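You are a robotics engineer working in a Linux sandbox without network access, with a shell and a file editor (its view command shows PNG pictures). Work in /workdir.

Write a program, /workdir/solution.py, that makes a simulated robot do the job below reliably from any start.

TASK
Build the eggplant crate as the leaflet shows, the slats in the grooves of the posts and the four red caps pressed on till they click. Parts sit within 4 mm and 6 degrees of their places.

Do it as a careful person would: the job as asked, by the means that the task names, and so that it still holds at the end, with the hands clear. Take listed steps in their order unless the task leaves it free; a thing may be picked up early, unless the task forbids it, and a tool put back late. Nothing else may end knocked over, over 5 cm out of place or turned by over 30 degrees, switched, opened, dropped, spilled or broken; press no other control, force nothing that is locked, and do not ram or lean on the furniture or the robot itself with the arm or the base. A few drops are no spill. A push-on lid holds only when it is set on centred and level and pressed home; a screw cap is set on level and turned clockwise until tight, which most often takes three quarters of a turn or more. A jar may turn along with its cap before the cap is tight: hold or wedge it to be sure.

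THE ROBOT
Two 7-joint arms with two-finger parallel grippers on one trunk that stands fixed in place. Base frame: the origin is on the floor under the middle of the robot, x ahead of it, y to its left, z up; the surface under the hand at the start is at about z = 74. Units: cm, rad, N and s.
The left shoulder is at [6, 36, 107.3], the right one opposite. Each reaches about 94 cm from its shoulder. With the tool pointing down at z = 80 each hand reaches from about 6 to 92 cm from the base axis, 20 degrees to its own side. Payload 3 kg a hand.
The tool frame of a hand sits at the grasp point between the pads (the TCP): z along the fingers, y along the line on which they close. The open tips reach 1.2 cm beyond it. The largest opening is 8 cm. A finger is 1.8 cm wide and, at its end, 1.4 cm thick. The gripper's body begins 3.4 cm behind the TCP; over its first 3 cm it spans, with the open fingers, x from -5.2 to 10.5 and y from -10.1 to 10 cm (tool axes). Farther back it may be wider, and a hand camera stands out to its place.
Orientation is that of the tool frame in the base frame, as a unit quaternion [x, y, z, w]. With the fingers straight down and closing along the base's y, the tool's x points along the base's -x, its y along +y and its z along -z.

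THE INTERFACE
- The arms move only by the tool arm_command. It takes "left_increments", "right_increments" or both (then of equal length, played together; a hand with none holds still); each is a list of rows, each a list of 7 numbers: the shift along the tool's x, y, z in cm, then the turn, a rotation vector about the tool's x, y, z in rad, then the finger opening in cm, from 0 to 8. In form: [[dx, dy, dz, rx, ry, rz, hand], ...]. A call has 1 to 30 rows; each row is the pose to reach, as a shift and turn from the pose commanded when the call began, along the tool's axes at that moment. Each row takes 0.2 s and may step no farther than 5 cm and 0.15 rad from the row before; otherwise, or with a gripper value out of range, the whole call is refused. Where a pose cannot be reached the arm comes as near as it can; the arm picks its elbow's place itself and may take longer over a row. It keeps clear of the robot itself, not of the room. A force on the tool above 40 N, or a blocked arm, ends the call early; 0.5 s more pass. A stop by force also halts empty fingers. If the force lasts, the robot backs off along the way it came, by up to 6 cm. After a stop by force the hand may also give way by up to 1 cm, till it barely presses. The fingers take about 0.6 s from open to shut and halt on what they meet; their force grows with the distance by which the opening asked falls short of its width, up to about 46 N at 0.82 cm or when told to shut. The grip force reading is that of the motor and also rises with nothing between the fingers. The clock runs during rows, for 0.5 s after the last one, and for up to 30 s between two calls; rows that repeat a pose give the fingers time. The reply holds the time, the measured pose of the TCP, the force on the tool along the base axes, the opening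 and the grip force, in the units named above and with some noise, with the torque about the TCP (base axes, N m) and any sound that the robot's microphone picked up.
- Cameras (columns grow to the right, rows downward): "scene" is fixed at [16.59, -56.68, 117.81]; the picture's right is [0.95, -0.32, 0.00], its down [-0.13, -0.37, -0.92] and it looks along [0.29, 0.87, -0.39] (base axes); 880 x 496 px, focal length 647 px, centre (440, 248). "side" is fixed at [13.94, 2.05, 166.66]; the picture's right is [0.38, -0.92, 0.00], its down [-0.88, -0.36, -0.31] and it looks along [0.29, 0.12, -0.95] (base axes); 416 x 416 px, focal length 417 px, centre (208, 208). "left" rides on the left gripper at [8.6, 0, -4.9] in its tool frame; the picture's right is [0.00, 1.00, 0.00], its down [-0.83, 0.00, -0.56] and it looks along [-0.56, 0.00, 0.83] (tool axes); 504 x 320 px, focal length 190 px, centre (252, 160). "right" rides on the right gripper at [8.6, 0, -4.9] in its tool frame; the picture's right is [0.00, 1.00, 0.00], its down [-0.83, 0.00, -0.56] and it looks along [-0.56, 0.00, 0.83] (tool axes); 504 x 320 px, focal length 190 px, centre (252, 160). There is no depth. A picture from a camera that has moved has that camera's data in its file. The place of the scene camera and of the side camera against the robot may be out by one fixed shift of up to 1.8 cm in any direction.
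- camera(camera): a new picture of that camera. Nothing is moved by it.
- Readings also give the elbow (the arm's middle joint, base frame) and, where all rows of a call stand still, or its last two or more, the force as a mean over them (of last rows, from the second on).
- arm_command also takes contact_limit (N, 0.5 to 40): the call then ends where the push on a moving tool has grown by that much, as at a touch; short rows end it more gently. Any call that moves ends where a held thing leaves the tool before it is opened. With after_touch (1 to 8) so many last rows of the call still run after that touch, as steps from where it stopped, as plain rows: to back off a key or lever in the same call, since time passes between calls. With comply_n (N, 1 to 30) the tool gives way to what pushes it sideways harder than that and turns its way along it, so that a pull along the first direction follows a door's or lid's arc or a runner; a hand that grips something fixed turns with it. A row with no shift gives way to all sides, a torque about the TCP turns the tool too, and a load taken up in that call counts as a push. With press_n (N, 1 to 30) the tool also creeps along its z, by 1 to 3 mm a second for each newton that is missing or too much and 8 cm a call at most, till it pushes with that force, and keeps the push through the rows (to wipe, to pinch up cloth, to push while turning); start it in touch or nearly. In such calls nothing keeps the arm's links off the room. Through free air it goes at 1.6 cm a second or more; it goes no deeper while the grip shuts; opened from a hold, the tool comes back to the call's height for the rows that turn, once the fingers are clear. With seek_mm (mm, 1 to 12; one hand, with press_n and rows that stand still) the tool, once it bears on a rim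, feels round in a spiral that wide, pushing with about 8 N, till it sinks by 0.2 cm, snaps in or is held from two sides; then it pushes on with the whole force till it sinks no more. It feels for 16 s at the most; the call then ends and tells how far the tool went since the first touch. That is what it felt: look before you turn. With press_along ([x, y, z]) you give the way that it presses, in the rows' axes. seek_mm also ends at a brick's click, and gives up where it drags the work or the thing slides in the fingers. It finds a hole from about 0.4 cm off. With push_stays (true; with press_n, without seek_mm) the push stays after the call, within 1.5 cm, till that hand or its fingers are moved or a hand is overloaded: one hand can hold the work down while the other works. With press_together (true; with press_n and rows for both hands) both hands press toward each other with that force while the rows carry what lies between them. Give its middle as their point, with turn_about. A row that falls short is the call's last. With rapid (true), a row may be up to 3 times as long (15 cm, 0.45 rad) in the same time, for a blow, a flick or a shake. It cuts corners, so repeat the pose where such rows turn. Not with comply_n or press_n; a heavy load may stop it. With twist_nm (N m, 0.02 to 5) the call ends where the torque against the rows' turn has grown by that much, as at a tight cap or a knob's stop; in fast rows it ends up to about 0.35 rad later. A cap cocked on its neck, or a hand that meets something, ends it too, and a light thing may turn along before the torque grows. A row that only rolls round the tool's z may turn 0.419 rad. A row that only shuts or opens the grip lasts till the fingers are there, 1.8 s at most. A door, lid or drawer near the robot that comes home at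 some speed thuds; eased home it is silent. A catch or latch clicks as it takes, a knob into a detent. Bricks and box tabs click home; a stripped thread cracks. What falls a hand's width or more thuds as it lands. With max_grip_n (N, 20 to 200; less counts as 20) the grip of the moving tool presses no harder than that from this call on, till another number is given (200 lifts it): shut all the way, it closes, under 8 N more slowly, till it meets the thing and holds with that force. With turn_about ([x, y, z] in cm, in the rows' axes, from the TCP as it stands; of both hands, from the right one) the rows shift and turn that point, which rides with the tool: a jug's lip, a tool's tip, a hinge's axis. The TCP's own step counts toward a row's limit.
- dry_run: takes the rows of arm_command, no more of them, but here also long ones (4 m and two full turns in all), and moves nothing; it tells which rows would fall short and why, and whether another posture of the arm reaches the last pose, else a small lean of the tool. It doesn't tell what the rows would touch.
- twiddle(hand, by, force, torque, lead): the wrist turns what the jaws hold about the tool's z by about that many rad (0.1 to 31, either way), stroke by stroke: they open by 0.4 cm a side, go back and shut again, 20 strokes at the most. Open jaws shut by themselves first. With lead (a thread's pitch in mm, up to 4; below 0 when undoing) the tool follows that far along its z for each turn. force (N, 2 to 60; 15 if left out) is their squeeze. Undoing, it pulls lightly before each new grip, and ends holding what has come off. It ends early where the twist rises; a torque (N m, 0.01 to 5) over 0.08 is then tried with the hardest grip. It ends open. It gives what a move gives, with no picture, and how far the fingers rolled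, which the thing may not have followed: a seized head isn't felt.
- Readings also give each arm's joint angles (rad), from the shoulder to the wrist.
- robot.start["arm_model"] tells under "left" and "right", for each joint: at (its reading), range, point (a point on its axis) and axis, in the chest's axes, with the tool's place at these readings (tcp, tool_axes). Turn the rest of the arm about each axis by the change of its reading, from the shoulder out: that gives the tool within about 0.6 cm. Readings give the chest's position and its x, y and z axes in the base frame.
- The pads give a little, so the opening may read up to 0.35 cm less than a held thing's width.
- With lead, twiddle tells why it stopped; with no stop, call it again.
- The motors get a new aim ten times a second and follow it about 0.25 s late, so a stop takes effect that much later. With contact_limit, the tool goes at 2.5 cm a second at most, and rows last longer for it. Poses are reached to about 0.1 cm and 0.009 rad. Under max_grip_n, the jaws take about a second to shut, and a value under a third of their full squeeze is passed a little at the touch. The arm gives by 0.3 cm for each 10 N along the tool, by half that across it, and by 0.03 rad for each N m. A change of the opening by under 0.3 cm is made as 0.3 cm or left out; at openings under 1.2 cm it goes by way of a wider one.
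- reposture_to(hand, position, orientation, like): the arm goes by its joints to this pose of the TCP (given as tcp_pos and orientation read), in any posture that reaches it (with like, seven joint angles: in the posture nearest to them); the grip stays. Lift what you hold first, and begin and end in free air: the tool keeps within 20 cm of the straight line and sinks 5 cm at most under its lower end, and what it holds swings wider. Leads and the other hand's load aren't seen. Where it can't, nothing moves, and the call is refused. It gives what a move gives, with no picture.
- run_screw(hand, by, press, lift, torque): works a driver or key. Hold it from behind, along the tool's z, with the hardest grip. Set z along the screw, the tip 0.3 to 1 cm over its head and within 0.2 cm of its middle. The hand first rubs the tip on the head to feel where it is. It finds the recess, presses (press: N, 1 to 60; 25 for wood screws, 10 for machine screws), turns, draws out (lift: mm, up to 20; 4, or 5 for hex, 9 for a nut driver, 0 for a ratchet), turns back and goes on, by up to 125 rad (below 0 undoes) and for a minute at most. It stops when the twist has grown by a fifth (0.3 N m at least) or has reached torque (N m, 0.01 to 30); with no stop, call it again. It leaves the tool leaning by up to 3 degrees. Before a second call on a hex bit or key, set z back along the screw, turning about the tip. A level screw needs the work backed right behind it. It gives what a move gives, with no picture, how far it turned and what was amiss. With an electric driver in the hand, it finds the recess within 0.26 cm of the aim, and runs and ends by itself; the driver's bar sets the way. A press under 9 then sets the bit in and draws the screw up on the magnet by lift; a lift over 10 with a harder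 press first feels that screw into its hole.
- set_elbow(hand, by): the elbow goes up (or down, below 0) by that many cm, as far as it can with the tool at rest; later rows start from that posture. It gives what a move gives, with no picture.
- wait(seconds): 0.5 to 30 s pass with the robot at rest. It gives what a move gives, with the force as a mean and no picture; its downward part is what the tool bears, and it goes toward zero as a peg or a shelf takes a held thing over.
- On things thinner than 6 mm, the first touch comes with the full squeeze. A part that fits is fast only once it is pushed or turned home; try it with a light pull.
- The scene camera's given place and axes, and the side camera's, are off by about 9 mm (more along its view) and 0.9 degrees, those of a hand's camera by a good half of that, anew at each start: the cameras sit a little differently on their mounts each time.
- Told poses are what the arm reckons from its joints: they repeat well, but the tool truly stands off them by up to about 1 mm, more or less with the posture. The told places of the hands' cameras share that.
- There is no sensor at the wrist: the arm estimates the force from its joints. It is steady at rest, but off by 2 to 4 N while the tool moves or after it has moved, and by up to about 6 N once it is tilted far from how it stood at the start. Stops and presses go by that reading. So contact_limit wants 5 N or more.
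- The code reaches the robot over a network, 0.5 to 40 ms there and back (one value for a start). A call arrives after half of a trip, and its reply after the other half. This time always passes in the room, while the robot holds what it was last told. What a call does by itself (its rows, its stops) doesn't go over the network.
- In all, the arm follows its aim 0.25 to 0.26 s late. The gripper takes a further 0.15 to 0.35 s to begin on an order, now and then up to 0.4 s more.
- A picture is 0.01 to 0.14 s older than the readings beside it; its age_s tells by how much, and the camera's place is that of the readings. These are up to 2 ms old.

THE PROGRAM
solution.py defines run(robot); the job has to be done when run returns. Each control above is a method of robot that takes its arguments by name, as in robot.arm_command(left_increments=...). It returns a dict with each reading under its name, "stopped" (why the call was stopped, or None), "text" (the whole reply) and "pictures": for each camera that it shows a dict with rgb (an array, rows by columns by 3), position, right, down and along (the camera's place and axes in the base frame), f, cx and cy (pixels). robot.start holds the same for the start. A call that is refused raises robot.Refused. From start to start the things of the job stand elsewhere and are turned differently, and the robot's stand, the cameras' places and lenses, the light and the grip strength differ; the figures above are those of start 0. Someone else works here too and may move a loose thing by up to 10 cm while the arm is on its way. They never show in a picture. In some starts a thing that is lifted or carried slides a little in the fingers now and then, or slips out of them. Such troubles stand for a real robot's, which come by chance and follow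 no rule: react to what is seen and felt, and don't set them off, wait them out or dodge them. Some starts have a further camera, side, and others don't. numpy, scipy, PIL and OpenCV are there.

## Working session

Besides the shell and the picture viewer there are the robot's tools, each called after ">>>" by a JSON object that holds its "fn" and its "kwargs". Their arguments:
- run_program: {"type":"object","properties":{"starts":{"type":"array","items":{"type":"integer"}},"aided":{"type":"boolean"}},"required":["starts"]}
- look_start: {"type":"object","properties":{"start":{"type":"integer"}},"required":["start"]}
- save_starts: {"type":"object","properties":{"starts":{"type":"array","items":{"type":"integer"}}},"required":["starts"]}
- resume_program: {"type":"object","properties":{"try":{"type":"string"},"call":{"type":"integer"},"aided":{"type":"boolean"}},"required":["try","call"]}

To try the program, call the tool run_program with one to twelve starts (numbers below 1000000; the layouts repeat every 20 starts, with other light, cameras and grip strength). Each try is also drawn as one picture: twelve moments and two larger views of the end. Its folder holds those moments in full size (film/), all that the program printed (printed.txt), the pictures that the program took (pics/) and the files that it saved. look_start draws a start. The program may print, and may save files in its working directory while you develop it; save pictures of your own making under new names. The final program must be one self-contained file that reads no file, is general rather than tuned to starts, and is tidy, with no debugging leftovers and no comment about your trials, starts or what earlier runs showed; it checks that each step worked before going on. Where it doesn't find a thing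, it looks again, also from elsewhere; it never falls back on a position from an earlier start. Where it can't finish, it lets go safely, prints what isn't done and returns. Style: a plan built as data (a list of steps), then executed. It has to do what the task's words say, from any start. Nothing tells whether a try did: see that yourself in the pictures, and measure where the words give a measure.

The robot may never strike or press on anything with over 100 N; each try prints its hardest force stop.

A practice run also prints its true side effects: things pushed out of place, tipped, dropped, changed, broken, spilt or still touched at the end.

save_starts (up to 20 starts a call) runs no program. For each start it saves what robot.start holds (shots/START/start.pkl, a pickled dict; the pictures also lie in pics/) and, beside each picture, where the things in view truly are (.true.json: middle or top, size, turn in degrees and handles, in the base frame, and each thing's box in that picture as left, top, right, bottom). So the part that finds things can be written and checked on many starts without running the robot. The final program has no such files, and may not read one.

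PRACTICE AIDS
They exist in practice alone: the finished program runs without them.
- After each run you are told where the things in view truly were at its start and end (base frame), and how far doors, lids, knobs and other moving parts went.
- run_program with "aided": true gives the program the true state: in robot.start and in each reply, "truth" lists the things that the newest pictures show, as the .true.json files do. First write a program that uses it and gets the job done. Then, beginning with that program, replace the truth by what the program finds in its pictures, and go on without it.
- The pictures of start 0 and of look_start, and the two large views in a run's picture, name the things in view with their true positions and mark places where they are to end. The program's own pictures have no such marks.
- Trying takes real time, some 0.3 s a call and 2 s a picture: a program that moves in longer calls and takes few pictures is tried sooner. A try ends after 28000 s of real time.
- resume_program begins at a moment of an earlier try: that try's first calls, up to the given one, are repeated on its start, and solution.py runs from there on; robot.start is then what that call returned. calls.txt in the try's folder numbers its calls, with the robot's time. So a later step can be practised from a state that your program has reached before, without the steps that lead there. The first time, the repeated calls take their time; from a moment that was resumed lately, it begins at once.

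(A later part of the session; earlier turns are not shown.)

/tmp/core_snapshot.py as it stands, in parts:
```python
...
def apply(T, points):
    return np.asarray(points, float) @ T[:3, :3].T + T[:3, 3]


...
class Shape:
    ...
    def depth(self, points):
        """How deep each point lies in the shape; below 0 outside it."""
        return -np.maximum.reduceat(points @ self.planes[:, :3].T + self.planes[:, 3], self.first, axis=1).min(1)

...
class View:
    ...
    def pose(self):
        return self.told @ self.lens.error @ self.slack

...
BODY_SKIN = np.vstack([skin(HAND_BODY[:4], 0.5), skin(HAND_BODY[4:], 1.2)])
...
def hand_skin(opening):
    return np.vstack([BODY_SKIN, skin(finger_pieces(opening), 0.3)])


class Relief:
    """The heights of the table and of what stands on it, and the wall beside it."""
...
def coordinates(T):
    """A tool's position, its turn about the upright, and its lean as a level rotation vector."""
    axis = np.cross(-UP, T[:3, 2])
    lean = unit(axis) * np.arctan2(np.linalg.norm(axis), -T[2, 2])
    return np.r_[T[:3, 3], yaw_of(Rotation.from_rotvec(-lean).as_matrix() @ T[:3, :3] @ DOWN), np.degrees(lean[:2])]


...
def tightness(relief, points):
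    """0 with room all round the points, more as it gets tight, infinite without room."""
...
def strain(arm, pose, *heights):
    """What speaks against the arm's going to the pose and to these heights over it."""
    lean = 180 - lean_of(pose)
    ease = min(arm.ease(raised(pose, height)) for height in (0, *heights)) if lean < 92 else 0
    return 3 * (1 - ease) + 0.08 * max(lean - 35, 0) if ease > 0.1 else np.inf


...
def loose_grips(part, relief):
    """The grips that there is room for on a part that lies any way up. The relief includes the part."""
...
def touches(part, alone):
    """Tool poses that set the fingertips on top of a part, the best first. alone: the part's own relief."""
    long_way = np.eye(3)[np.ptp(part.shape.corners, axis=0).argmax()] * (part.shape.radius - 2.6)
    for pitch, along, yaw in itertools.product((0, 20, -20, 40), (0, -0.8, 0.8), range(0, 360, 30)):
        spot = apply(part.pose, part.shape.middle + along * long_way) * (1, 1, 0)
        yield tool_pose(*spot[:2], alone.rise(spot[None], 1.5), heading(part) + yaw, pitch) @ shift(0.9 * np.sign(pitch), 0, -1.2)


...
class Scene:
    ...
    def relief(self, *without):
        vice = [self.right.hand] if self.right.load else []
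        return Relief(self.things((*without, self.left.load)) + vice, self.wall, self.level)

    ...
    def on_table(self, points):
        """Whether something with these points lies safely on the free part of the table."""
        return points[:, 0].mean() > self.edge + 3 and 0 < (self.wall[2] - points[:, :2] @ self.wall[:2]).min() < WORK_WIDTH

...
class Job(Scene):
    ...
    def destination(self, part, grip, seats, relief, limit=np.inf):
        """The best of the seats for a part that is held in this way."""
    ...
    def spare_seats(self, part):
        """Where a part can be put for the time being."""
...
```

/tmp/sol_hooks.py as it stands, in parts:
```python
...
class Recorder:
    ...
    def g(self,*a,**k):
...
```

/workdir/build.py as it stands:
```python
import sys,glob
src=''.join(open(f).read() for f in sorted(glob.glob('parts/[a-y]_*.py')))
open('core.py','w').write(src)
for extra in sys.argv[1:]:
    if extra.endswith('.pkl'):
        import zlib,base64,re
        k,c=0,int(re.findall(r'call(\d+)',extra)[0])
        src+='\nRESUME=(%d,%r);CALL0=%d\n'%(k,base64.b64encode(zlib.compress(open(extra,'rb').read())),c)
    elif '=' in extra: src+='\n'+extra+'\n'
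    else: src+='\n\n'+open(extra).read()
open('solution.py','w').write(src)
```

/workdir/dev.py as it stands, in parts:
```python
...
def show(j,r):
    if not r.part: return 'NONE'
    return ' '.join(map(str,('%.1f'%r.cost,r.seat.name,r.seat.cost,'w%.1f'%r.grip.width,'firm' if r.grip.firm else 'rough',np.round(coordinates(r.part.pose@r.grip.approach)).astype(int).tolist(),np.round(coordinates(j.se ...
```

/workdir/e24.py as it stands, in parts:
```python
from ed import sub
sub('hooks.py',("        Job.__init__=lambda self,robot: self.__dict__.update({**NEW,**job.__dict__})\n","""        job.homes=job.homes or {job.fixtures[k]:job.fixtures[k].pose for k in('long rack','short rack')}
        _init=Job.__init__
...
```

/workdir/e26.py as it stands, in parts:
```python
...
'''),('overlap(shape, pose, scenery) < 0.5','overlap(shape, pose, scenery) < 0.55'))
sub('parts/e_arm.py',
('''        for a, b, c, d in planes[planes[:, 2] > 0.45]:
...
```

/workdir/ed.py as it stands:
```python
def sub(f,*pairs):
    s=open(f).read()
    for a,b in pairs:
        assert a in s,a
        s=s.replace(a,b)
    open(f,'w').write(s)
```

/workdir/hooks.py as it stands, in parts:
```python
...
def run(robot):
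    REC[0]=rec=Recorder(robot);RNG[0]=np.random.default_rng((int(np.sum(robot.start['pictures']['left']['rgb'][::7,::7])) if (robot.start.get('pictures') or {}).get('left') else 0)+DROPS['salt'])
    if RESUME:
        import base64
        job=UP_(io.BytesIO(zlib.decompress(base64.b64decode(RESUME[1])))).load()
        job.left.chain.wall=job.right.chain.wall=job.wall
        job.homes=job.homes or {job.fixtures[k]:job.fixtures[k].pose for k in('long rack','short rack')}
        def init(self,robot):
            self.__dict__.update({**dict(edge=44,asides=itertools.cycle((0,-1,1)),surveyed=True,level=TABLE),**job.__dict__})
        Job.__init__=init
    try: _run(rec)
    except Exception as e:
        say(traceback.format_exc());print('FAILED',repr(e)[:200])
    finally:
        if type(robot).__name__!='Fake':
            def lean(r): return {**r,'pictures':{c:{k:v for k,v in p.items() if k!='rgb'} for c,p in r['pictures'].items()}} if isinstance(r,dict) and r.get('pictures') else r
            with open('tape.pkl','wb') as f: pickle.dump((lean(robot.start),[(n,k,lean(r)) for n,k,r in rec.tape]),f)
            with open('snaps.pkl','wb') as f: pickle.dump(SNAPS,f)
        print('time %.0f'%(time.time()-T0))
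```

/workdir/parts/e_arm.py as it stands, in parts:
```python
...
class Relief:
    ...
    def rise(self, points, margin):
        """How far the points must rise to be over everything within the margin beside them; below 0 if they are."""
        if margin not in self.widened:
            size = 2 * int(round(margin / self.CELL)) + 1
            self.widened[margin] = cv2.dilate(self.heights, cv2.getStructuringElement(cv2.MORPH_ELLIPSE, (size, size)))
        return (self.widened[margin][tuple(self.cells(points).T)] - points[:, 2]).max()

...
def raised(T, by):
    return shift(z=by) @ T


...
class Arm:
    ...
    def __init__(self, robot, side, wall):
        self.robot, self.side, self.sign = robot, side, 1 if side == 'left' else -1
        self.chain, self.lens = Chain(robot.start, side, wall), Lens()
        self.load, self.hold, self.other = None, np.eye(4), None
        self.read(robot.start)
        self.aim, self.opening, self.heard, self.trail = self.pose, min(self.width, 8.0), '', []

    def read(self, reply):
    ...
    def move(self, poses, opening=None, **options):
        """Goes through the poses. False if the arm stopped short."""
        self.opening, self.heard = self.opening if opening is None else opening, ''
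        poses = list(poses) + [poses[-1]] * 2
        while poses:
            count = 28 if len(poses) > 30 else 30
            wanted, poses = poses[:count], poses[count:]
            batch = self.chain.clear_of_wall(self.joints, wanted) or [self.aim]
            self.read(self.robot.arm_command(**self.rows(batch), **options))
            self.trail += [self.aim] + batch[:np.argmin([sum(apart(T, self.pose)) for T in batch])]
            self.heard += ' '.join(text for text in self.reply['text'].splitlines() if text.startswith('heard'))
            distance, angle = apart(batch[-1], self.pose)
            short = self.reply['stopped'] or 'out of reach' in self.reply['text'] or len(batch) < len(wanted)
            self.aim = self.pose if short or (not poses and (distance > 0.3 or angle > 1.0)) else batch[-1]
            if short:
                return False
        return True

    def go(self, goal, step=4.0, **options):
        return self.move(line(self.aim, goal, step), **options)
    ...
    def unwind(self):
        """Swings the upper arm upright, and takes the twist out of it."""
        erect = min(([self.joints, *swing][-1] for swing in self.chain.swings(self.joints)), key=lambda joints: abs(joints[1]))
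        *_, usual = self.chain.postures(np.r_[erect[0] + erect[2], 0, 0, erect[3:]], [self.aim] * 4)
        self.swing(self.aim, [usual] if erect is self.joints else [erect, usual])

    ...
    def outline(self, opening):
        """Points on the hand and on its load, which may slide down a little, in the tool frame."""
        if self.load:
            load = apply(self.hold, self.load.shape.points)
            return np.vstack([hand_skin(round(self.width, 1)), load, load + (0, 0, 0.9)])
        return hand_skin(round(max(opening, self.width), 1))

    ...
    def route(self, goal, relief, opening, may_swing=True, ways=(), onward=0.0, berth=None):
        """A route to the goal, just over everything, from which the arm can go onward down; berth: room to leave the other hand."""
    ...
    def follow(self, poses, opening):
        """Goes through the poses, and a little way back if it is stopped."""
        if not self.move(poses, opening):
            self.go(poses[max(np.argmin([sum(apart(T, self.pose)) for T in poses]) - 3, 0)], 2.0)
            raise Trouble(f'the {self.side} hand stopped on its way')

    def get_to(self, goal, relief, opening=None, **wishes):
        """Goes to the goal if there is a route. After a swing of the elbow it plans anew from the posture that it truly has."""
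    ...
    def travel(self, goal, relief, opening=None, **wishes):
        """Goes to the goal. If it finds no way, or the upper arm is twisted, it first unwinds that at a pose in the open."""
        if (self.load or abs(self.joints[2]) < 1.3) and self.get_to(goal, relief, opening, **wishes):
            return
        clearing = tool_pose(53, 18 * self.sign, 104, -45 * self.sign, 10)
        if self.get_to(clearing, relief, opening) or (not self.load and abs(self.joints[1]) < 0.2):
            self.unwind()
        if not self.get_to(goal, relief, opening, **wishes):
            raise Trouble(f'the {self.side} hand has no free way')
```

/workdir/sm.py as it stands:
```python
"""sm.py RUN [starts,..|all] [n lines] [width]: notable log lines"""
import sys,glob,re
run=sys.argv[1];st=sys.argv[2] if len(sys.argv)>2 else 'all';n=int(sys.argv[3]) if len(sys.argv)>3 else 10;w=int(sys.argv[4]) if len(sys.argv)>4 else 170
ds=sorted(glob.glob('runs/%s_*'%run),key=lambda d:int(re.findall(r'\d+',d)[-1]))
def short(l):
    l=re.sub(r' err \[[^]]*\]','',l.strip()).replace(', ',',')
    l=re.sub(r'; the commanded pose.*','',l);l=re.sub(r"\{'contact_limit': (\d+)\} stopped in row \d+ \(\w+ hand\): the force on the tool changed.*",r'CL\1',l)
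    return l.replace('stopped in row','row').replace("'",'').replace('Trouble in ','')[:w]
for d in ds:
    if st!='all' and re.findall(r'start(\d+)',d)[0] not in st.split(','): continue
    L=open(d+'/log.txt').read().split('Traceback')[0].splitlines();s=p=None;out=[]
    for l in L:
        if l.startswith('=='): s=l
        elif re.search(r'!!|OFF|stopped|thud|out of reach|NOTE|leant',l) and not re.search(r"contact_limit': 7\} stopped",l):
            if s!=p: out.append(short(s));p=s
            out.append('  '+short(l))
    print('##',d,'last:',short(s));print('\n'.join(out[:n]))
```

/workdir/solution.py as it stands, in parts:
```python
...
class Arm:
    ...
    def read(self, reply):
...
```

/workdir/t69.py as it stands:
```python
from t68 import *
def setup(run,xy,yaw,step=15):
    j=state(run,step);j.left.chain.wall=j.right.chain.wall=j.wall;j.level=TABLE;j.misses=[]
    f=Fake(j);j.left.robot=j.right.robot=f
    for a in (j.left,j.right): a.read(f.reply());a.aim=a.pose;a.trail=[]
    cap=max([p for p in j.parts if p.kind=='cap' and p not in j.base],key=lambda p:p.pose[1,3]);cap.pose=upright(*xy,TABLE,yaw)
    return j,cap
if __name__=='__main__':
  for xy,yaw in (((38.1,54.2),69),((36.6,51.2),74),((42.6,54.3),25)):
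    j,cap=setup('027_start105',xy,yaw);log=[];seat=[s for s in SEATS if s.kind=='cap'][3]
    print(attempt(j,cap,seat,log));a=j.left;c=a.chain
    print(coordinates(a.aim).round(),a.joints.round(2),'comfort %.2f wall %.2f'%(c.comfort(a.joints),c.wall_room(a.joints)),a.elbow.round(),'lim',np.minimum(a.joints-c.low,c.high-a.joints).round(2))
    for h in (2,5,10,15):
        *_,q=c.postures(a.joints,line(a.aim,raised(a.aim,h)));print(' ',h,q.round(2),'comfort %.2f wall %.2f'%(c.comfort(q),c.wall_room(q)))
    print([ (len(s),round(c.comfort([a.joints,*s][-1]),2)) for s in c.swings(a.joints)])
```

```bash
cd /workdir && python - <<'E'
from ed import sub
sub('parts/e_arm.py',
("""        self.aim, self.opening, self.heard, self.trail = self.pose, min(self.width, 8.0), '', []
""","""        self.aim, self.opening, self.heard = self.pose, min(self.width, 8.0), ''
        self.trail, self.came_from = [], self.pose
"""),
("""            return False
        self.follow(route.lift + route.poses, opening)
""","""            return False
        self.came_from = route.lift[-1]
        self.follow(route.lift + route.poses, opening)
"""),
("""        if self.get_to(clearing, relief, opening) or (not self.load and abs(self.joints[1]) < 0.2):
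            self.unwind()
""","""        back = raised(self.came_from, max(relief.rise(apply(self.came_from, self.outline(8)), 1.5) + 1.5, 0))
        cleared = self.get_to(clearing, relief, opening) or (self.get_to(back, relief, opening) and self.get_to(clearing, relief, opening))
        if cleared or (not self.load and abs(self.joints[1]) < 0.2):
            self.unwind()
"""))
sub('t68.py',("a.aim=a.pose;a.trail=[]","a.aim=a.came_from=a.pose;a.trail=[]"))
sub('t69.py',("a.aim=a.pose;a.trail=[]","a.aim=a.came_from=a.pose;a.trail=[]"))
E
python build.py > /dev/null; python t69.py 2>&1 | grep -v "^ \|^\[" | tail -30
```

```text
ok direct after 0
ok direct after 0
ok fetch table after 0
```

```bash
cd /workdir && cat > t70.py <<'E'
from t69 import *
for xy,yaw in (((28.4,44),24),((27.3,47.7),68),((34,49.3),26),((32.2,49),67),((35.1,49.6),23)):
    j,cap=setup('027_start107',xy,yaw);a=j.left;relief=j.relief(cap);alone=Relief([cap],j.wall);hand=hand_skin(1.2)
    T=list(touches(cap,alone));print(xy,len(T),'tight ok',sum(tightness(relief,apply(t,hand))<np.inf for t in T),'strain',[sum(strain(a,t,*h)+tightness(relief,apply(t,hand))<np.inf for t in T) for h in ((0,),(7,),(7,14))],'on table',j.on_table(apply(cap.pose,cap.shape.points)),j.edge)
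    G=loose_grips(cap,j.relief());print('   grips',len(G),[sum(strain(a,cap.pose@g.approach,*h)+tightness(relief,apply(cap.pose@g.approach,hand_skin(g.opening)))<np.inf for g in G) for h in ((0,),(7,),(7,14))], 'no wall',sum(strain(a,cap.pose@g.approach,7,14)<np.inf for g in G))
E
python t70.py 2>&1 | tail -30
```

```text
(28.4, 44) 144 tight ok 42 strain [np.int64(22), np.int64(4), np.int64(3)] on table True 24.75
   grips 669 [np.int64(108), np.int64(21), np.int64(15)] no wall 135
(27.3, 47.7) 144 tight ok 14 strain [np.int64(5), np.int64(2), np.int64(2)] on table False 24.75
   grips 687 [np.int64(45), np.int64(3), np.int64(0)] no wall 159
(34, 49.3) 144 tight ok 0 strain [np.int64(0), np.int64(0), np.int64(0)] on table True 24.75
   grips 678 [np.int64(3), np.int64(3), np.int64(0)] no wall 258
(32.2, 49) 144 tight ok 3 strain [np.int64(2), np.int64(1), np.int64(0)] on table True 24.75
   grips 684 [np.int64(21), np.int64(3), np.int64(0)] no wall 216
(35.1, 49.6) 144 tight ok 0 strain [np.int64(0), np.int64(0), np.int64(0)] on table True 24.75
   grips 681 [np.int64(3), np.int64(3), np.int64(0)] no wall 303
```

```bash
cd /workdir && cat > t70.py <<'E'
from t69 import *
j,cap=setup('027_start107',(28.4,44),24);a=j.left;relief=j.relief(cap)
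G=[g for g in loose_grips(cap,j.relief()) if strain(a,cap.pose@g.approach,7,14)+tightness(relief,apply(cap.pose@g.approach,hand_skin(g.opening)))<np.inf]
S=j.spare_seats(cap);print(len(S),{tuple(s.pose[:2,3].round()) for s in S})
for g in G: print(coordinates(cap.pose@g.approach).round(),g.firm,g.width,'%.2f'%cap.shape.depth(apply(g.tool,BODY_SKIN)).max(),show(j,j.destination(cap,g,S,relief)))
E
python t70.py 2>&1 | tail -30 | cut -c1-200
```

```text
108 {(np.float64(35.0), np.float64(-15.0)), (np.float64(39.0), np.float64(-11.0)), (np.float64(37.0), np.float64(-1.0)), (np.float64(37.0), np.float64(-2.0)), (np.float64(37.0), np.float64(-0.0)), (np
[ 28.  44.  76. -58.  34.  21.] True 3.1 -1.96 6.4 table 6 w3.1 firm [28, 44, 76, -58, 34, 21] [35, -14, 76, -60, 35, 20]
[ 28.  44.  76. -58.  34.  21.] True 3.1 -1.96 6.4 table 6 w3.1 firm [28, 44, 76, -58, 34, 21] [35, -14, 76, -60, 35, 20]
[ 28.  44.  76. -58.  42.  26.] True 3.1 -1.78 7.2 table 6 w3.1 firm [28, 44, 76, -58, 42, 26] [37, -1, 76, -60, 43, 25]
[ 28.  44.  76. -58.  34.  21.] True 3.1 -1.96 6.4 table 6 w3.1 firm [28, 44, 76, -58, 34, 21] [35, -14, 76, -60, 35, 20]
[ 28.  44.  76. -58.  42.  26.] True 3.1 -1.78 7.2 table 6 w3.1 firm [28, 44, 76, -58, 42, 26] [37, -1, 76, -60, 43, 25]
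[ 28.  44.  76. -58.  42.  26.] True 3.1 -1.78 7.2 table 6 w3.1 firm [28, 44, 76, -58, 42, 26] [37, -1, 76, -60, 43, 25]
[ 28.  44.  76. -66.  46.  20.] True 3.1 -1.87 7.2 table 6 w3.1 firm [28, 44, 76, -66, 46, 20] [37, -1, 76, -60, 43, 25]
[ 28.  44.  76. -66.  46.  20.] True 3.1 -1.87 7.2 table 6 w3.1 firm [28, 44, 76, -66, 46, 20] [37, -1, 76, -60, 43, 25]
[ 28.  44.  76. -66.  46.  20.] True 3.1 -1.87 7.2 table 6 w3.1 firm [28, 44, 76, -66, 46, 20] [37, -1, 76, -60, 43, 25]
[ 28.  44.  76. -41.  20.  23.] False 3.1 -3.04 6.0 table 6 w3.1 rough [28, 44, 76, -41, 20, 23] [35, -14, 76, -60, 26, 15]
[ 28.  44.  76. -41.  20.  23.] False 3.1 -3.04 6.0 table 6 w3.1 rough [28, 44, 76, -41, 20, 23] [35, -14, 76, -60, 26, 15]
[ 28.  44.  76. -41.  20.  23.] False 3.1 -3.04 6.0 table 6 w3.1 rough [28, 44, 76, -41, 20, 23] [35, -14, 76, -60, 26, 15]
[ 28.  44.  77. -41.  26.  30.] False 3.1 -2.46 6.4 table 6 w3.1 rough [28, 44, 77, -41, 26, 30] [35, -14, 77, -60, 35, 20]
[ 28.  44.  77. -41.  26.  30.] False 3.1 -2.46 6.4 table 6 w3.1 rough [28, 44, 77, -41, 26, 30] [35, -14, 77, -60, 35, 20]
[ 28.  44.  77. -41.  26.  30.] False 3.1 -2.46 6.4 table 6 w3.1 rough [28, 44, 77, -41, 26, 30] [35, -14, 77, -60, 35, 20]
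```

```bash
cd /workdir && sed -n 120,150p hooks.py; python - <<'E'
from ed import sub
sub('hooks.py',("        job.left.chain.wall=job.right.chain.wall=job.wall\n","        job.left.chain.wall=job.right.chain.wall=job.wall\n        for a in (job.left,job.right): a.came_from=a.__dict__.get('came_from',a.pose)\n"))
E
python build.py hooks.py && python -c "import ast;ast.parse(open('solution.py').read())"
```

```text
        Job.__init__=init
    try: _run(rec)
    except Exception as e:
        say(traceback.format_exc());print('FAILED',repr(e)[:200])
    finally:
        if type(robot).__name__!='Fake':
            def lean(r): return {**r,'pictures':{c:{k:v for k,v in p.items() if k!='rgb'} for c,p in r['pictures'].items()}} if isinstance(r,dict) and r.get('pictures') else r
            with open('tape.pkl','wb') as f: pickle.dump((lean(robot.start),[(n,k,lean(r)) for n,k,r in rec.tape]),f)
            with open('snaps.pkl','wb') as f: pickle.dump(SNAPS,f)
        print('time %.0f'%(time.time()-T0))
```

>>> {"fn": "run_program", "kwargs": {"starts": [123,125,127,130,112,113,114,115,116,117,118,119], "aided": true}}

```text
start 123: the program ran to its end; ended at 943 s after 466 calls; force stops 0; side effects: none; picture: runs/028_start123/film.png
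truly, at the start (base frame, cm): crate floor middle [58.2, 21.5, 75.6], turned -87.0 degrees; corner post middle [42.0, 29.8, 80.1], turned -79.0 degrees; corner post middle [43.0, 24.5, 80.1], turned 11.0 degrees; corner post middle [44.0, 19.2, 80.1], turned -79.0 degrees; corner post middle [44.9, 13.9, 80.1], turned -169.0 degrees; long slat middle [49.4, 50.7, 77.0], turned 23.0 degrees; short slat middle [49.4, 4.4, 77.0], turned 9.0 degrees; long slat middle [50.7, 47.6, 77.0], turned 23.0 degrees; short slat middle [50.0, 1.1, 77.0], turned 9.0 degrees; long slat middle [52.1, 44.5, 77.0], turned 23.0 degrees; short slat middle [50.5, -2.3, 77.0], turned 9.0 degrees; long slat middle [53.4, 41.4, 77.0], turned 23.0 degrees; short slat middle [51.1, -5.7, 77.0], turned 9.0 degrees; divider middle [51.6, -9.0, 78.9], turned 9.0 degrees; corner cap middle [36.3, 39.9, 74.8], turned 145.0 degrees; corner cap middle [39.1, -2.5, 74.8], turned -55.0 degrees
truly, at the end (base frame, cm): crate floor middle [58.4, 21.4, 75.6], turned -88.0 degrees; corner post middle [51.9, 30.6, 80.0], turned -88.0 degrees; corner post middle [52.6, 11.6, 80.0], turned 2.0 degrees; corner post middle [64.3, 31.1, 80.0], turned -177.0 degrees; corner post middle [65.0, 12.1, 80.0], turned 92.0 degrees; long slat middle [52.2, 21.0, 82.4], turned -88.0 degrees; short slat middle [58.9, 11.8, 78.0], turned 2.0 degrees; long slat middle [64.6, 21.6, 82.4], turned -88.0 degrees; short slat middle [58.1, 30.8, 78.0], turned 2.0 degrees; long slat middle [64.6, 21.7, 78.0], turned -88.0 degrees; short slat middle [58.9, 11.8, 82.4], turned 2.0 degrees; long slat middle [52.2, 21.0, 78.0], turned -88.0 degrees; short slat middle [58.1, 30.8, 82.4], turned 2.0 degrees; divider middle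 [58.4, 21.3, 79.9], turned 2.0 degrees; corner cap middle [51.9, 30.6, 85.6], turned -179.0 degrees; corner cap middle [52.6, 11.6, 85.6], turned -88.0 degrees
time 1240

start 125: the program ran to its end; ended at 1134 s after 684 calls; force stops 0; side effects: none; picture: runs/028_start125/film.png
truly, at the start (base frame, cm): crate floor middle [53.1, 20.0, 75.6], turned -88.0 degrees; corner post middle [40.2, 28.4, 80.1], turned -90.0 degrees; corner post middle [40.2, 23.0, 80.1], turned 0.0 degrees; corner post middle [40.3, 17.6, 80.1], turned -90.0 degrees; corner post middle [40.3, 12.2, 80.1], turned -180.0 degrees; long slat middle [51.1, 50.0, 77.0], turned 8.0 degrees; short slat middle [54.3, 4.7, 77.0], turned 1.0 degrees; long slat middle [51.6, 46.6, 77.0], turned 8.0 degrees; short slat middle [54.4, 1.3, 77.0], turned 1.0 degrees; long slat middle [52.0, 43.2, 77.0], turned 8.0 degrees; short slat middle [54.4, -2.1, 77.0], turned 1.0 degrees; long slat middle [52.5, 39.9, 77.0], turned 8.0 degrees; short slat middle [54.5, -5.5, 77.0], turned 1.0 degrees; divider middle [54.5, -8.9, 78.9], turned 1.0 degrees; corner cap middle [32.7, 22.6, 75.2], turned 94.0 degrees; corner cap middle [38.2, 48.7, 74.8], turned -164.0 degrees
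truly, at the end (base frame, cm): crate floor middle [53.1, 19.9, 75.6], turned -88.0 degrees; corner post middle [59.6, 10.6, 80.0], turned 92.0 degrees; corner post middle [47.2, 10.2, 80.0], turned 2.0 degrees; corner post middle [46.6, 29.2, 80.0], turned -88.0 degrees; corner post middle [59.0, 29.6, 80.0], turned -178.0 degrees; long slat middle [59.3, 20.0, 82.4], turned -88.0 degrees; short slat middle [52.8, 29.4, 78.0], turned 2.0 degrees; long slat middle [46.9, 19.7, 82.4], turned -88.0 degrees; short slat middle [53.4, 10.4, 78.0], turned 2.0 degrees; long slat middle [59.3, 20.0, 78.0], turned -88.0 degrees; short slat middle [53.4, 10.3, 82.4], turned -178.0 degrees; long slat middle [46.9, 19.8, 78.0], turned -88.0 degrees; short slat middle [52.8, 29.4, 82.4], turned -178.0 degrees; divider middle [53.1, 19.9, 79.9], turned 2.0 degrees; corner cap middle [47.2, 10.2, 85.6], turned 91.0 degrees; corner cap middle [59.6, 10.6, 85.6], turned -179.0 degrees
Mishap: the left hand has no free way
Mishap: the left hand has no free way
time 1450

start 127: the program ran to its end; ended at 1057 s after 516 calls; force stops 0; side effects: none; picture: runs/028_start127/film.png
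truly, at the start (base frame, cm): crate floor middle [52.2, 19.3, 75.6], turned 178.0 degrees; corner post middle [36.5, 23.8, 80.1], turned -90.0 degrees; corner post middle [36.5, 18.4, 80.1], turned 0.0 degrees; corner post middle [36.5, 13.0, 80.1], turned -90.0 degrees; corner post middle [36.5, 7.6, 80.1], turned -180.0 degrees; long slat middle [43.8, 42.2, 77.0], turned -1.0 degrees; short slat middle [51.4, -2.0, 77.0], turned -2.0 degrees; long slat middle [43.7, 38.8, 77.0], turned -1.0 degrees; short slat middle [51.3, -5.4, 77.0], turned -2.0 degrees; long slat middle [43.7, 35.4, 77.0], turned -1.0 degrees; short slat middle [51.2, -8.8, 77.0], turned -2.0 degrees; long slat middle [43.6, 32.0, 77.0], turned -1.0 degrees; short slat middle [51.1, -12.2, 77.0], turned -2.0 degrees; divider middle [51.0, -15.6, 78.9], turned -2.0 degrees; corner cap middle [32.4, 48.1, 74.8], turned -174.0 degrees; corner cap middle [30.6, 34.7, 74.8], turned -12.0 degrees
truly, at the end (base frame, cm): crate floor middle [52.3, 19.2, 75.6], turned 178.0 degrees; corner post middle [43.1, 25.6, 80.0], turned -92.0 degrees; corner post middle [61.6, 12.6, 80.0], turned 88.0 degrees; corner post middle [42.7, 13.3, 80.0], turned -2.0 degrees; corner post middle [62.0, 25.0, 80.0], turned 179.0 degrees; long slat middle [52.5, 25.3, 78.0], turned -2.0 degrees; short slat middle [61.9, 18.7, 78.0], turned -92.0 degrees; long slat middle [52.2, 12.9, 78.0], turned -2.0 degrees; short slat middle [42.8, 19.4, 78.0], turned -92.0 degrees; long slat middle [52.2, 12.9, 82.4], turned -2.0 degrees; short slat middle [61.9, 18.8, 82.4], turned 88.0 degrees; long slat middle [52.6, 25.3, 82.4], turned -2.0 degrees; short slat middle [42.9, 19.4, 82.4], turned -92.0 degrees; divider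 middle [52.3, 19.1, 79.9], turned 88.0 degrees; corner cap middle [42.7, 13.3, 85.6], turned -3.0 degrees; corner cap middle [43.1, 25.6, 85.6], turned -2.0 degrees
Mishap: the hand has no room to set the cap in
time 1368

start 130: the program ran to its end; ended at 1311 s after 699 calls; force stops 0; side effects: none; picture: runs/028_start130/film.png
truly, at the start (base frame, cm): crate floor middle [49.2, 14.4, 75.6], turned -86.0 degrees; corner post middle [36.8, 23.3, 80.1], turned -90.0 degrees; corner post middle [36.8, 17.9, 80.1], turned 0.0 degrees; corner post middle [36.8, 12.5, 80.1], turned -90.0 degrees; corner post middle [36.8, 7.1, 80.1], turned 180.0 degrees; long slat middle [46.6, 46.6, 77.0], turned 9.0 degrees; short slat middle [52.2, -3.5, 77.0], turned 32.0 degrees; long slat middle [47.1, 43.2, 77.0], turned 9.0 degrees; short slat middle [54.0, -6.4, 77.0], turned 32.0 degrees; long slat middle [47.7, 39.9, 77.0], turned 9.0 degrees; short slat middle [55.8, -9.3, 77.0], turned 32.0 degrees; long slat middle [48.2, 36.5, 77.0], turned 9.0 degrees; short slat middle [57.6, -12.2, 77.0], turned 32.0 degrees; divider middle [59.3, -15.1, 78.9], turned 32.0 degrees; corner cap middle [26.8, 13.8, 75.0], turned 45.0 degrees; corner cap middle [33.6, 43.1, 74.8], turned 85.0 degrees
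truly, at the end (base frame, cm): crate floor middle [49.2, 14.6, 75.6], turned -86.0 degrees; corner post middle [42.5, 23.7, 80.0], turned -86.0 degrees; corner post middle [43.6, 4.7, 80.0], turned 3.0 degrees; corner post middle [56.0, 5.5, 80.0], turned 94.0 degrees; corner post middle [54.9, 24.5, 80.0], turned -176.0 degrees; long slat middle [55.4, 15.1, 82.4], turned -86.0 degrees; short slat middle [48.7, 24.2, 78.0], turned -176.0 degrees; long slat middle [43.0, 14.3, 82.4], turned -86.0 degrees; short slat middle [49.8, 5.2, 78.0], turned 4.0 degrees; long slat middle [55.4, 15.0, 78.0], turned -87.0 degrees; short slat middle [48.7, 24.1, 82.4], turned 4.0 degrees; long slat middle [43.0, 14.3, 78.0], turned -86.0 degrees; short slat middle [49.8, 5.2, 82.4], turned 4.0 degrees; divider middle [49.1, 14.7, 79.9], turned 4.0 degrees; corner cap middle [43.6, 4.7, 85.6], turned 94.0 degrees; corner cap middle [56.0, 5.5, 85.6], turned 93.0 degrees
Mishap: the fingers met something beside the long rack
Mishap: the fingers met something beside the long rack
Mishap: the fingers met something beside the long rack
Mishap: the fingers met something beside the long rack
Mishap: the fingers met something beside the long rack
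Mishap: the fingers met something beside the long rack
Mishap: the fingers met something beside the long rack
Mishap: the fingers met something beside the long rack
Mishap: the fingers met something beside the long rack
time 1550

start 112: the program ran to its end; ended at 806 s after 401 calls; force stops 0; side effects: none; picture: runs/028_start112/film.png
truly, at the start (base frame, cm): crate floor middle [51.0, 17.0, 75.6], turned -89.0 degrees; corner post middle [36.5, 24.3, 80.1], turned -85.0 degrees; corner post middle [36.9, 18.9, 80.1], turned 5.0 degrees; corner post middle [37.4, 13.5, 80.1], turned -85.0 degrees; corner post middle [37.8, 8.1, 80.1], turned -175.0 degrees; long slat middle [46.3, 45.4, 77.0], turned -21.0 degrees; short slat middle [46.2, -4.9, 77.0], turned 27.0 degrees; long slat middle [45.0, 42.3, 77.0], turned -21.0 degrees; short slat middle [47.7, -8.0, 77.0], turned 27.0 degrees; long slat middle [43.8, 39.1, 77.0], turned -21.0 degrees; short slat middle [49.3, -11.0, 77.0], turned 27.0 degrees; long slat middle [42.5, 35.9, 77.0], turned -21.0 degrees; short slat middle [50.9, -14.0, 77.0], turned 27.0 degrees; divider middle [52.4, -17.0, 78.9], turned 27.0 degrees; corner cap middle [28.9, 34.8, 74.8], turned 59.0 degrees; corner cap middle [31.4, 18.4, 75.2], turned -85.0 degrees
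truly, at the end (base frame, cm): crate floor middle [51.2, 17.1, 75.6], turned -89.0 degrees; corner post middle [44.8, 26.4, 80.0], turned -88.0 degrees; corner post middle [57.6, 7.7, 80.0], turned 91.0 degrees; corner post middle [45.2, 7.4, 80.0], turned 1.0 degrees; corner post middle [57.2, 26.7, 80.0], turned -179.0 degrees; long slat middle [45.1, 16.9, 82.4], turned -89.0 degrees; short slat middle [51.5, 7.6, 78.0], turned 1.0 degrees; long slat middle [57.5, 17.3, 82.4], turned -89.0 degrees; short slat middle [51.1, 26.6, 78.0], turned 1.0 degrees; long slat middle [45.1, 16.9, 78.0], turned -89.0 degrees; short slat middle [51.5, 7.6, 82.4], turned 1.0 degrees; long slat middle [57.5, 17.3, 78.0], turned -89.0 degrees; short slat middle [51.1, 26.6, 82.4], turned 1.0 degrees; divider middle [51.3, 17.1, 79.9], turned 1.0 degrees; corner cap middle [57.2, 26.7, 85.6], turned 91.0 degrees; corner cap middle [45.2, 7.4, 85.6], turned -88.0 degrees
time 1103

start 113: the program ran to its end; ended at 911 s after 436 calls; force stops 0; side effects: none; picture: runs/028_start113/film.png
truly, at the start (base frame, cm): crate floor middle [65.4, 25.3, 75.6], turned -91.0 degrees; corner post middle [52.5, 35.2, 80.1], turned -94.0 degrees; corner post middle [52.1, 29.8, 80.1], turned -4.0 degrees; corner post middle [51.7, 24.4, 80.1], turned -94.0 degrees; corner post middle [51.3, 19.0, 80.1], turned 176.0 degrees; long slat middle [59.5, 51.8, 77.0], turned 0.0 degrees; short slat middle [55.0, 6.8, 77.0], turned 3.0 degrees; long slat middle [59.5, 48.4, 77.0], turned 0.0 degrees; short slat middle [55.1, 3.4, 77.0], turned 3.0 degrees; long slat middle [59.5, 45.0, 77.0], turned 0.0 degrees; short slat middle [55.3, 0.0, 77.0], turned 3.0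 degrees; long slat middle [59.5, 41.6, 77.0], turned 0.0 degrees; short slat middle [55.5, -3.4, 77.0], turned 3.0 degrees; divider middle [55.7, -6.8, 78.9], turned 3.0 degrees; corner cap middle [56.3, 57.9, 74.8], turned -57.0 degrees; corner cap middle [50.3, 12.2, 74.8], turned 102.0 degrees
truly, at the end (base frame, cm): crate floor middle [65.3, 25.3, 75.6], turned -92.0 degrees; corner post middle [71.1, 15.5, 80.0], turned 88.0 degrees; corner post middle [58.8, 16.0, 80.0], turned -2.0 degrees; corner post middle [59.5, 35.0, 80.0], turned -92.0 degrees; corner post middle [71.9, 34.5, 80.0], turned 178.0 degrees; long slat middle [59.1, 25.4, 78.0], turned -92.0 degrees; short slat middle [65.8, 34.7, 78.0], turned -2.0 degrees; long slat middle [71.5, 24.9, 78.0], turned -92.0 degrees; short slat middle [64.9, 15.7, 78.0], turned -2.0 degrees; long slat middle [71.5, 24.9, 82.4], turned -92.0 degrees; short slat middle [65.7, 34.7, 82.4], turned -2.0 degrees; long slat middle [59.1, 25.4, 82.4], turned -92.0 degrees; short slat middle [65.0, 15.7, 82.4], turned -2.0 degrees; divider middle [65.3, 25.2, 79.9], turned -2.0 degrees; corner cap middle [71.1, 15.5, 85.6], turned -93.0 degrees; corner cap middle [58.8, 16.0, 85.6], turned 88.0 degrees
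time 1241

start 114: the program ran to its end; ended at 863 s after 417 calls; force stops 1, the hardest at 40 N; side effects: none; picture: runs/028_start114/film.png
truly, at the start (base frame, cm): crate floor middle [63.6, 16.5, 75.6], turned -87.0 degrees; corner post middle [50.8, 23.4, 80.1], turned -91.0 degrees; corner post middle [50.8, 18.0, 80.1], turned -1.0 degrees; corner post middle [50.7, 12.6, 80.1], turned -91.0 degrees; corner post middle [50.6, 7.2, 80.1], turned 179.0 degrees; long slat middle [58.3, 41.3, 77.0], turned 1.0 degrees; short slat middle [60.8, -4.3, 77.0], turned 19.0 degrees; long slat middle [58.3, 37.9, 77.0], turned 1.0 degrees; short slat middle [61.9, -7.5, 77.0], turned 19.0 degrees; long slat middle [58.4, 34.5, 77.0], turned 1.0 degrees; short slat middle [63.0, -10.7, 77.0], turned 19.0 degrees; long slat middle [58.5, 31.1, 77.0], turned 1.0 degrees; short slat middle [64.1, -13.9, 77.0], turned 19.0 degrees; divider middle [65.2, -17.1, 78.9], turned 19.0 degrees; corner cap middle [43.9, 32.6, 74.8], turned 151.0 degrees; corner cap middle [41.7, 24.3, 75.1], turned -118.0 degrees
truly, at the end (base frame, cm): crate floor middle [63.6, 16.5, 75.6], turned -87.0 degrees; corner post middle [56.9, 25.7, 80.0], turned -87.0 degrees; corner post middle [58.0, 6.7, 80.0], turned 3.0 degrees; corner post middle [69.3, 26.4, 80.0], turned -177.0 degrees; corner post middle [70.4, 7.4, 80.0], turned 93.0 degrees; long slat middle [69.9, 16.9, 78.0], turned -87.0 degrees; short slat middle [64.1, 7.0, 78.0], turned 3.0 degrees; long slat middle [57.5, 16.1, 78.0], turned -87.0 degrees; short slat middle [63.1, 26.1, 78.0], turned -177.0 degrees; long slat middle [69.9, 17.0, 82.4], turned -87.0 degrees; short slat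 middle [64.2, 7.0, 82.4], turned 3.0 degrees; long slat middle [57.5, 16.2, 82.4], turned -87.0 degrees; short slat middle [63.2, 26.1, 82.4], turned -176.0 degrees; divider middle [63.6, 16.5, 79.9], turned -177.0 degrees; corner cap middle [69.3, 26.4, 85.6], turned -177.0 degrees; corner cap middle [56.9, 25.7, 85.6], turned -87.0 degrees
time 1120

start 115: the program ran to its end; ended at 935 s after 439 calls; force stops 0; side effects: none; picture: runs/028_start115/film.png
truly, at the start (base frame, cm): crate floor middle [62.0, 24.8, 75.6], turned -86.0 degrees; corner post middle [46.5, 33.8, 80.1], turned -90.0 degrees; corner post middle [46.5, 28.4, 80.1], turned 0.0 degrees; corner post middle [46.5, 23.0, 80.1], turned -90.0 degrees; corner post middle [46.5, 17.6, 80.1], turned -180.0 degrees; long slat middle [56.0, 51.5, 77.0], turned 1.0 degrees; short slat middle [55.9, 4.7, 77.0], turned -3.0 degrees; long slat middle [56.1, 48.1, 77.0], turned 1.0 degrees; short slat middle [55.7, 1.3, 77.0], turned -3.0 degrees; long slat middle [56.1, 44.7, 77.0], turned 1.0 degrees; short slat middle [55.5, -2.1, 77.0], turned -3.0 degrees; long slat middle [56.2, 41.3, 77.0], turned 1.0 degrees; short slat middle [55.3, -5.5, 77.0], turned -3.0 degrees; divider middle [55.1, -8.9, 78.9], turned -3.0 degrees; corner cap middle [41.3, 47.7, 74.8], turned -45.0 degrees; corner cap middle [54.7, 58.2, 74.8], turned 5.0 degrees
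truly, at the end (base frame, cm): crate floor middle [62.3, 24.8, 75.6], turned -86.0 degrees; corner post middle [55.5, 33.9, 80.0], turned -85.0 degrees; corner post middle [56.8, 15.0, 80.0], turned 4.0 degrees; corner post middle [67.9, 34.7, 80.0], turned -176.0 degrees; corner post middle [69.2, 15.7, 80.0], turned 94.0 degrees; long slat middle [56.1, 24.4, 78.0], turned -86.0 degrees; short slat middle [63.0, 15.3, 78.0], turned 4.0 degrees; long slat middle [68.5, 25.2, 78.0], turned -86.0 degrees; short slat middle [61.7, 34.3, 78.0], turned 4.0 degrees; long slat middle [56.1, 24.4, 82.4], turned -86.0 degrees; short slat middle [63.0, 15.3, 82.4], turned 3.0 degrees; long slat middle [68.5, 25.1, 82.4], turned -86.0 degrees; short slat middle [61.7, 34.3, 82.4], turned 4.0 degrees; divider middle [62.3, 24.8, 79.9], turned 4.0 degrees; corner cap middle [67.9, 34.7, 85.6], turned -88.0 degrees; corner cap middle [55.5, 33.9, 85.6], turned 5.0 degrees
time 1263

start 116: the program ran to its end; ended at 918 s after 456 calls; force stops 0; side effects: none; picture: runs/028_start116/film.png
truly, at the start (base frame, cm): crate floor middle [63.3, 18.9, 75.6], turned -89.0 degrees; corner post middle [51.5, 28.8, 80.1], turned -90.0 degrees; corner post middle [51.5, 23.4, 80.1], turned 0.0 degrees; corner post middle [51.5, 18.0, 80.1], turned -90.0 degrees; corner post middle [51.5, 12.6, 80.1], turned -180.0 degrees; long slat middle [64.5, 50.7, 77.0], turned 16.0 degrees; short slat middle [57.6, 1.3, 77.0], turned 34.0 degrees; long slat middle [65.5, 47.4, 77.0], turned 16.0 degrees; short slat middle [59.5, -1.6, 77.0], turned 34.0 degrees; long slat middle [66.4, 44.1, 77.0], turned 16.0 degrees; short slat middle [61.3, -4.4, 77.0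], turned 34.0 degrees; long slat middle [67.4, 40.9, 77.0], turned 16.0 degrees; short slat middle [63.2, -7.2, 77.0], turned 34.0 degrees; divider middle [65.1, -10.1, 78.9], turned 34.0 degrees; corner cap middle [50.2, 46.6, 74.8], turned 43.0 degrees; corner cap middle [45.1, 7.0, 74.8], turned 51.0 degrees
truly, at the end (base frame, cm): crate floor middle [63.5, 18.8, 75.6], turned -89.0 degrees; corner post middle [57.2, 28.2, 80.0], turned -89.0 degrees; corner post middle [57.5, 9.2, 80.0], turned 0.0 degrees; corner post middle [69.6, 28.5, 80.0], turned -179.0 degrees; corner post middle [70.0, 9.4, 80.0], turned 91.0 degrees; long slat middle [57.4, 18.7, 82.4], turned -89.0 degrees; short slat middle [63.8, 9.3, 78.0], turned 1.0 degrees; long slat middle [69.8, 18.9, 78.0], turned -89.0 degrees; short slat middle [63.5, 28.3, 78.0], turned 1.0 degrees; long slat middle [57.4, 18.6, 78.0], turned -89.0 degrees; short slat middle [63.8, 9.3, 82.4], turned 1.0 degrees; long slat middle [69.8, 18.9, 82.4], turned -89.0 degrees; short slat middle [63.5, 28.3, 82.4], turned 1.0 degrees; divider middle [63.7, 18.8, 79.9], turned 1.0 degrees; corner cap middle [57.5, 9.2, 85.6], turned 0.0 degrees; corner cap middle [69.6, 28.5, 85.6], turned 91.0 degrees
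time 1189

start 117: the program ran to its end; ended at 925 s after 491 calls; force stops 0; side effects: none; picture: runs/028_start117/film.png
truly, at the start (base frame, cm): crate floor middle [58.9, 15.5, 75.6], turned -92.0 degrees; corner post middle [46.5, 23.8, 80.1], turned -90.0 degrees; corner post middle [46.5, 18.4, 80.1], turned 0.0 degrees; corner post middle [46.5, 13.0, 80.1], turned -90.0 degrees; corner post middle [46.5, 7.6, 80.1], turned -180.0 degrees; long slat middle [55.8, 44.3, 77.0], turned 3.0 degrees; short slat middle [58.7, -0.8, 77.0], turned -10.0 degrees; long slat middle [55.9, 40.9, 77.0], turned 3.0 degrees; short slat middle [58.1, -4.2, 77.0], turned -10.0 degrees; long slat middle [56.1, 37.5, 77.0], turned 3.0 degrees; short slat middle [57.5, -7.5, 77.0], turned -10.0 degrees; long slat middle [56.3, 34.1, 77.0], turned 3.0 degrees; short slat middle [56.9, -10.9, 77.0], turned -10.0 degrees; divider middle [56.3, -14.2, 78.9], turned -10.0 degrees; corner cap middle [38.8, 31.4, 74.8], turned 159.0 degrees; corner cap middle [39.6, 43.1, 74.8], turned 138.0 degrees
truly, at the end (base frame, cm): crate floor middle [59.0, 15.7, 75.6], turned -92.0 degrees; corner post middle [64.9, 6.0, 80.0], turned 87.0 degrees; corner post middle [52.5, 6.5, 80.0], turned -2.0 degrees; corner post middle [53.1, 25.5, 80.0], turned -92.0 degrees; corner post middle [65.5, 25.0, 80.0], turned 178.0 degrees; long slat middle [65.2, 15.6, 82.4], turned -92.0 degrees; short slat middle [59.3, 25.3, 78.0], turned -2.0 degrees; long slat middle [52.8, 16.0, 82.4], turned -92.0 degrees; short slat middle [58.7, 6.3, 78.0], turned -2.0 degrees; long slat middle [65.2, 15.6, 78.0], turned -92.0 degrees; short slat middle [59.3, 25.3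, 82.4], turned -2.0 degrees; long slat middle [52.8, 16.0, 78.0], turned -92.0 degrees; short slat middle [58.7, 6.3, 82.4], turned -2.0 degrees; divider middle [58.9, 15.7, 79.9], turned -2.0 degrees; corner cap middle [52.5, 6.5, 85.6], turned 178.0 degrees; corner cap middle [64.9, 6.0, 85.6], turned 177.0 degrees
time 1312

start 118: the program ran to its end; ended at 889 s after 428 calls; force stops 0; side effects: none; picture: runs/028_start118/film.png
truly, at the start (base frame, cm): crate floor middle [66.0, 19.2, 75.6], turned -93.0 degrees; corner post middle [52.6, 29.1, 80.1], turned -96.0 degrees; corner post middle [52.0, 23.7, 80.1], turned -6.0 degrees; corner post middle [51.5, 18.3, 80.1], turned -96.0 degrees; corner post middle [51.0, 13.0, 80.1], turned 174.0 degrees; long slat middle [60.2, 50.7, 77.0], turned -6.0 degrees; short slat middle [50.5, 1.7, 77.0], turned 27.0 degrees; long slat middle [59.8, 47.4, 77.0], turned -6.0 degrees; short slat middle [52.1, -1.3, 77.0], turned 27.0 degrees; long slat middle [59.5, 44.0, 77.0], turned -6.0 degrees; short slat middle [53.6, -4.3, 77.0], turned 27.0 degrees; long slat middle [59.1, 40.6, 77.0], turned -6.0 degrees; short slat middle [55.1, -7.4, 77.0], turned 27.0 degrees; divider middle [56.6, -10.4, 78.9], turned 27.0 degrees; corner cap middle [46.2, 31.2, 75.2], turned -60.0 degrees; corner cap middle [44.7, 22.6, 75.2], turned -28.0 degrees
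truly, at the end (base frame, cm): crate floor middle [66.2, 19.2, 75.6], turned -93.0 degrees; corner post middle [60.6, 29.0, 80.0], turned -93.0 degrees; corner post middle [59.5, 10.1, 80.0], turned -4.0 degrees; corner post middle [73.0, 28.4, 80.0], turned 177.0 degrees; corner post middle [71.9, 9.3, 80.0], turned 86.0 degrees; long slat middle [60.1, 19.6, 82.4], turned -93.0 degrees; short slat middle [65.7, 9.7, 78.0], turned -4.0 degrees; long slat middle [72.4, 18.9, 82.4], turned -93.0 degrees; short slat middle [66.9, 28.7, 78.0], turned -3.0 degrees; long slat middle [72.5, 18.9, 78.0], turned -94.0 degrees; short slat middle [65.7, 9.7, 82.4], turned -4.0 degrees; long slat middle [60.1, 19.6, 78.0], turned -93.0 degrees; short slat middle [66.8, 28.7, 82.4], turned -3.0 degrees; divider middle [66.3, 19.2, 79.9], turned -4.0 degrees; corner cap middle [73.0, 28.4, 85.6], turned -3.0 degrees; corner cap middle [71.9, 9.3, 85.6], turned -94.0 degrees
time 1198

start 119: the program ran to its end; ended at 1237 s after 957 calls; force stops 1, the hardest at 40 N; side effects: none; picture: runs/028_start119/film.png
truly, at the start (base frame, cm): crate floor middle [59.5, 15.0, 75.6], turned -88.0 degrees; corner post middle [46.5, 23.8, 80.1], turned -90.0 degrees; corner post middle [46.5, 18.4, 80.1], turned 0.0 degrees; corner post middle [46.5, 13.0, 80.1], turned -90.0 degrees; corner post middle [46.5, 7.6, 80.1], turned -180.0 degrees; long slat middle [53.2, 41.9, 77.0], turned -5.0 degrees; short slat middle [54.0, -4.8, 77.0], turned 0.0 degrees; long slat middle [52.9, 38.5, 77.0], turned -5.0 degrees; short slat middle [53.9, -8.2, 77.0], turned 0.0 degrees; long slat middle [52.6, 35.1, 77.0], turned -5.0 degrees; short slat middle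 [53.9, -11.6, 77.0], turned 0.0 degrees; long slat middle [52.3, 31.7, 77.0], turned -5.0 degrees; short slat middle [53.9, -15.0, 77.0], turned 0.0 degrees; divider middle [53.9, -18.4, 78.9], turned 0.0 degrees; corner cap middle [39.3, 28.8, 74.8], turned 166.0 degrees; corner cap middle [42.1, -4.7, 74.8], turned 127.0 degrees
truly, at the end (base frame, cm): crate floor middle [59.7, 14.7, 75.6], turned -88.0 degrees; corner post middle [66.3, 5.4, 80.0], turned 92.0 degrees; corner post middle [53.9, 5.0, 80.0], turned 1.0 degrees; corner post middle [53.1, 24.0, 80.0], turned -88.0 degrees; corner post middle [65.5, 24.4, 80.0], turned -178.0 degrees; long slat middle [65.9, 14.9, 78.0], turned -88.0 degrees; short slat middle [59.4, 24.1, 78.0], turned 2.0 degrees; long slat middle [53.6, 14.4, 78.0], turned -88.0 degrees; short slat middle [60.1, 5.2, 78.0], turned 2.0 degrees; long slat middle [65.9, 14.9, 82.4], turned -88.0 degrees; short slat middle [59.4, 24.2, 82.4], turned -178.0 degrees; long slat middle [53.6, 14.4, 82.4], turned -88.0 degrees; short slat middle [60.1, 5.2, 82.4], turned 2.0 degrees; divider middle [59.7, 14.7, 79.9], turned 2.0 degrees; corner cap middle [65.5, 24.4, 85.6], turned -178.0 degrees; corner cap middle [53.1, 24.0, 85.6], turned 92.0 degrees
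Mishap: the short slat slipped out of the fingers
Mishap: the short slat slipped out of the fingers
Mishap: the cap slipped out of the fingers
time 1662
```

```bash
cd /workdir; python sm.py 028 130 30 170 2>&1 | head -50; grep -n "above 40\|40 N" runs/028_start114/log.txt runs/028_start119/log.txt | cut -c1-330 | head
```

```text
## runs/028_start130 last: == clear_hands #696 t 1546
== fit_part (post,1,1) #115 t 522
  #130 l (55.79 5.46 84.23|-176.5 5.5 -0.3) w 2.39 F [1.31,0.11,2.07] ey 26 CL9
== slide long rack  #302 t 887
  #307 l (55.40 42.80 80.00|-80.6 19.9 1.1) w 2.99 F [1.0,-0.5,-1.9] ey 35 CL8
  !! slide the fingers met something beside the long rack
  !! shift_rack the fingers met something beside the long rack
  !! fit_part the fingers met something beside the long rack
== take_stock #307 t 894
  NOTE stock: missing [] astray []
== slide long rack  #326 t 919
  #330 l (55.38 42.88 79.29|-80.7 19.9 0.3) w 2.99 F [0.3,0.1,0.8] ey 37 CL8
  !! slide the fingers met something beside the long rack
  !! shift_rack the fingers met something beside the long rack
  !! fit_part the fingers met something beside the long rack
== take_stock #330 t 926
  NOTE stock: missing [] astray []
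== slide long rack  #349 t 949
  #353 l (55.47 42.88 79.06|-80.9 20.1 0.1) w 2.99 F [0.7,0.4,-0.2] ey 38 CL8
  !! slide the fingers met something beside the long rack
  !! shift_rack the fingers met something beside the long rack
  !! fit_part the fingers met something beside the long rack
== take_stock #353 t 956
  NOTE stock: missing [] astray []
== slide long rack  #372 t 977
  #378 l (55.44 42.80 78.74|-81.0 20.0 0.0) w 3.02 F [-0.3,0.1,0.2] ey 32 CL8
  !! slide the fingers met something beside the long rack
  !! shift_rack the fingers met something beside the long rack
  !! fit_part the fingers met something beside the long rack
== take_stock #378 t 986
  NOTE stock: missing [] astray []
runs/028_start114/log.txt:516:  #392 l (69.09 26.44 86.45|3.1 18.3 0.0) err [0.15, -0.07, 0.01] w 3.02 F [-1.99, 0.93, 9.48] ey 35 {'press_n': 30, 'press_along': [-0.3038670563597644, 0.0039595883262027, 0.9527062158501636]} heard: snap | stopped in row 3 (left hand): the force on the tool passed its limit at 40 N (the readings 
runs/028_start119/log.txt:604:  #831 l (48.66 -17.35 82.22|-8.8 4.9 -0.0) err [-0.03, 0.13, -0.17] w 0.68 F [-0.87, 1.38, 1.53] ey 22  stopped in row 1 (left hand): the force on the tool passed its limit at 40 N (the readings are from after the stop); the commanded pose is now the measured one
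```

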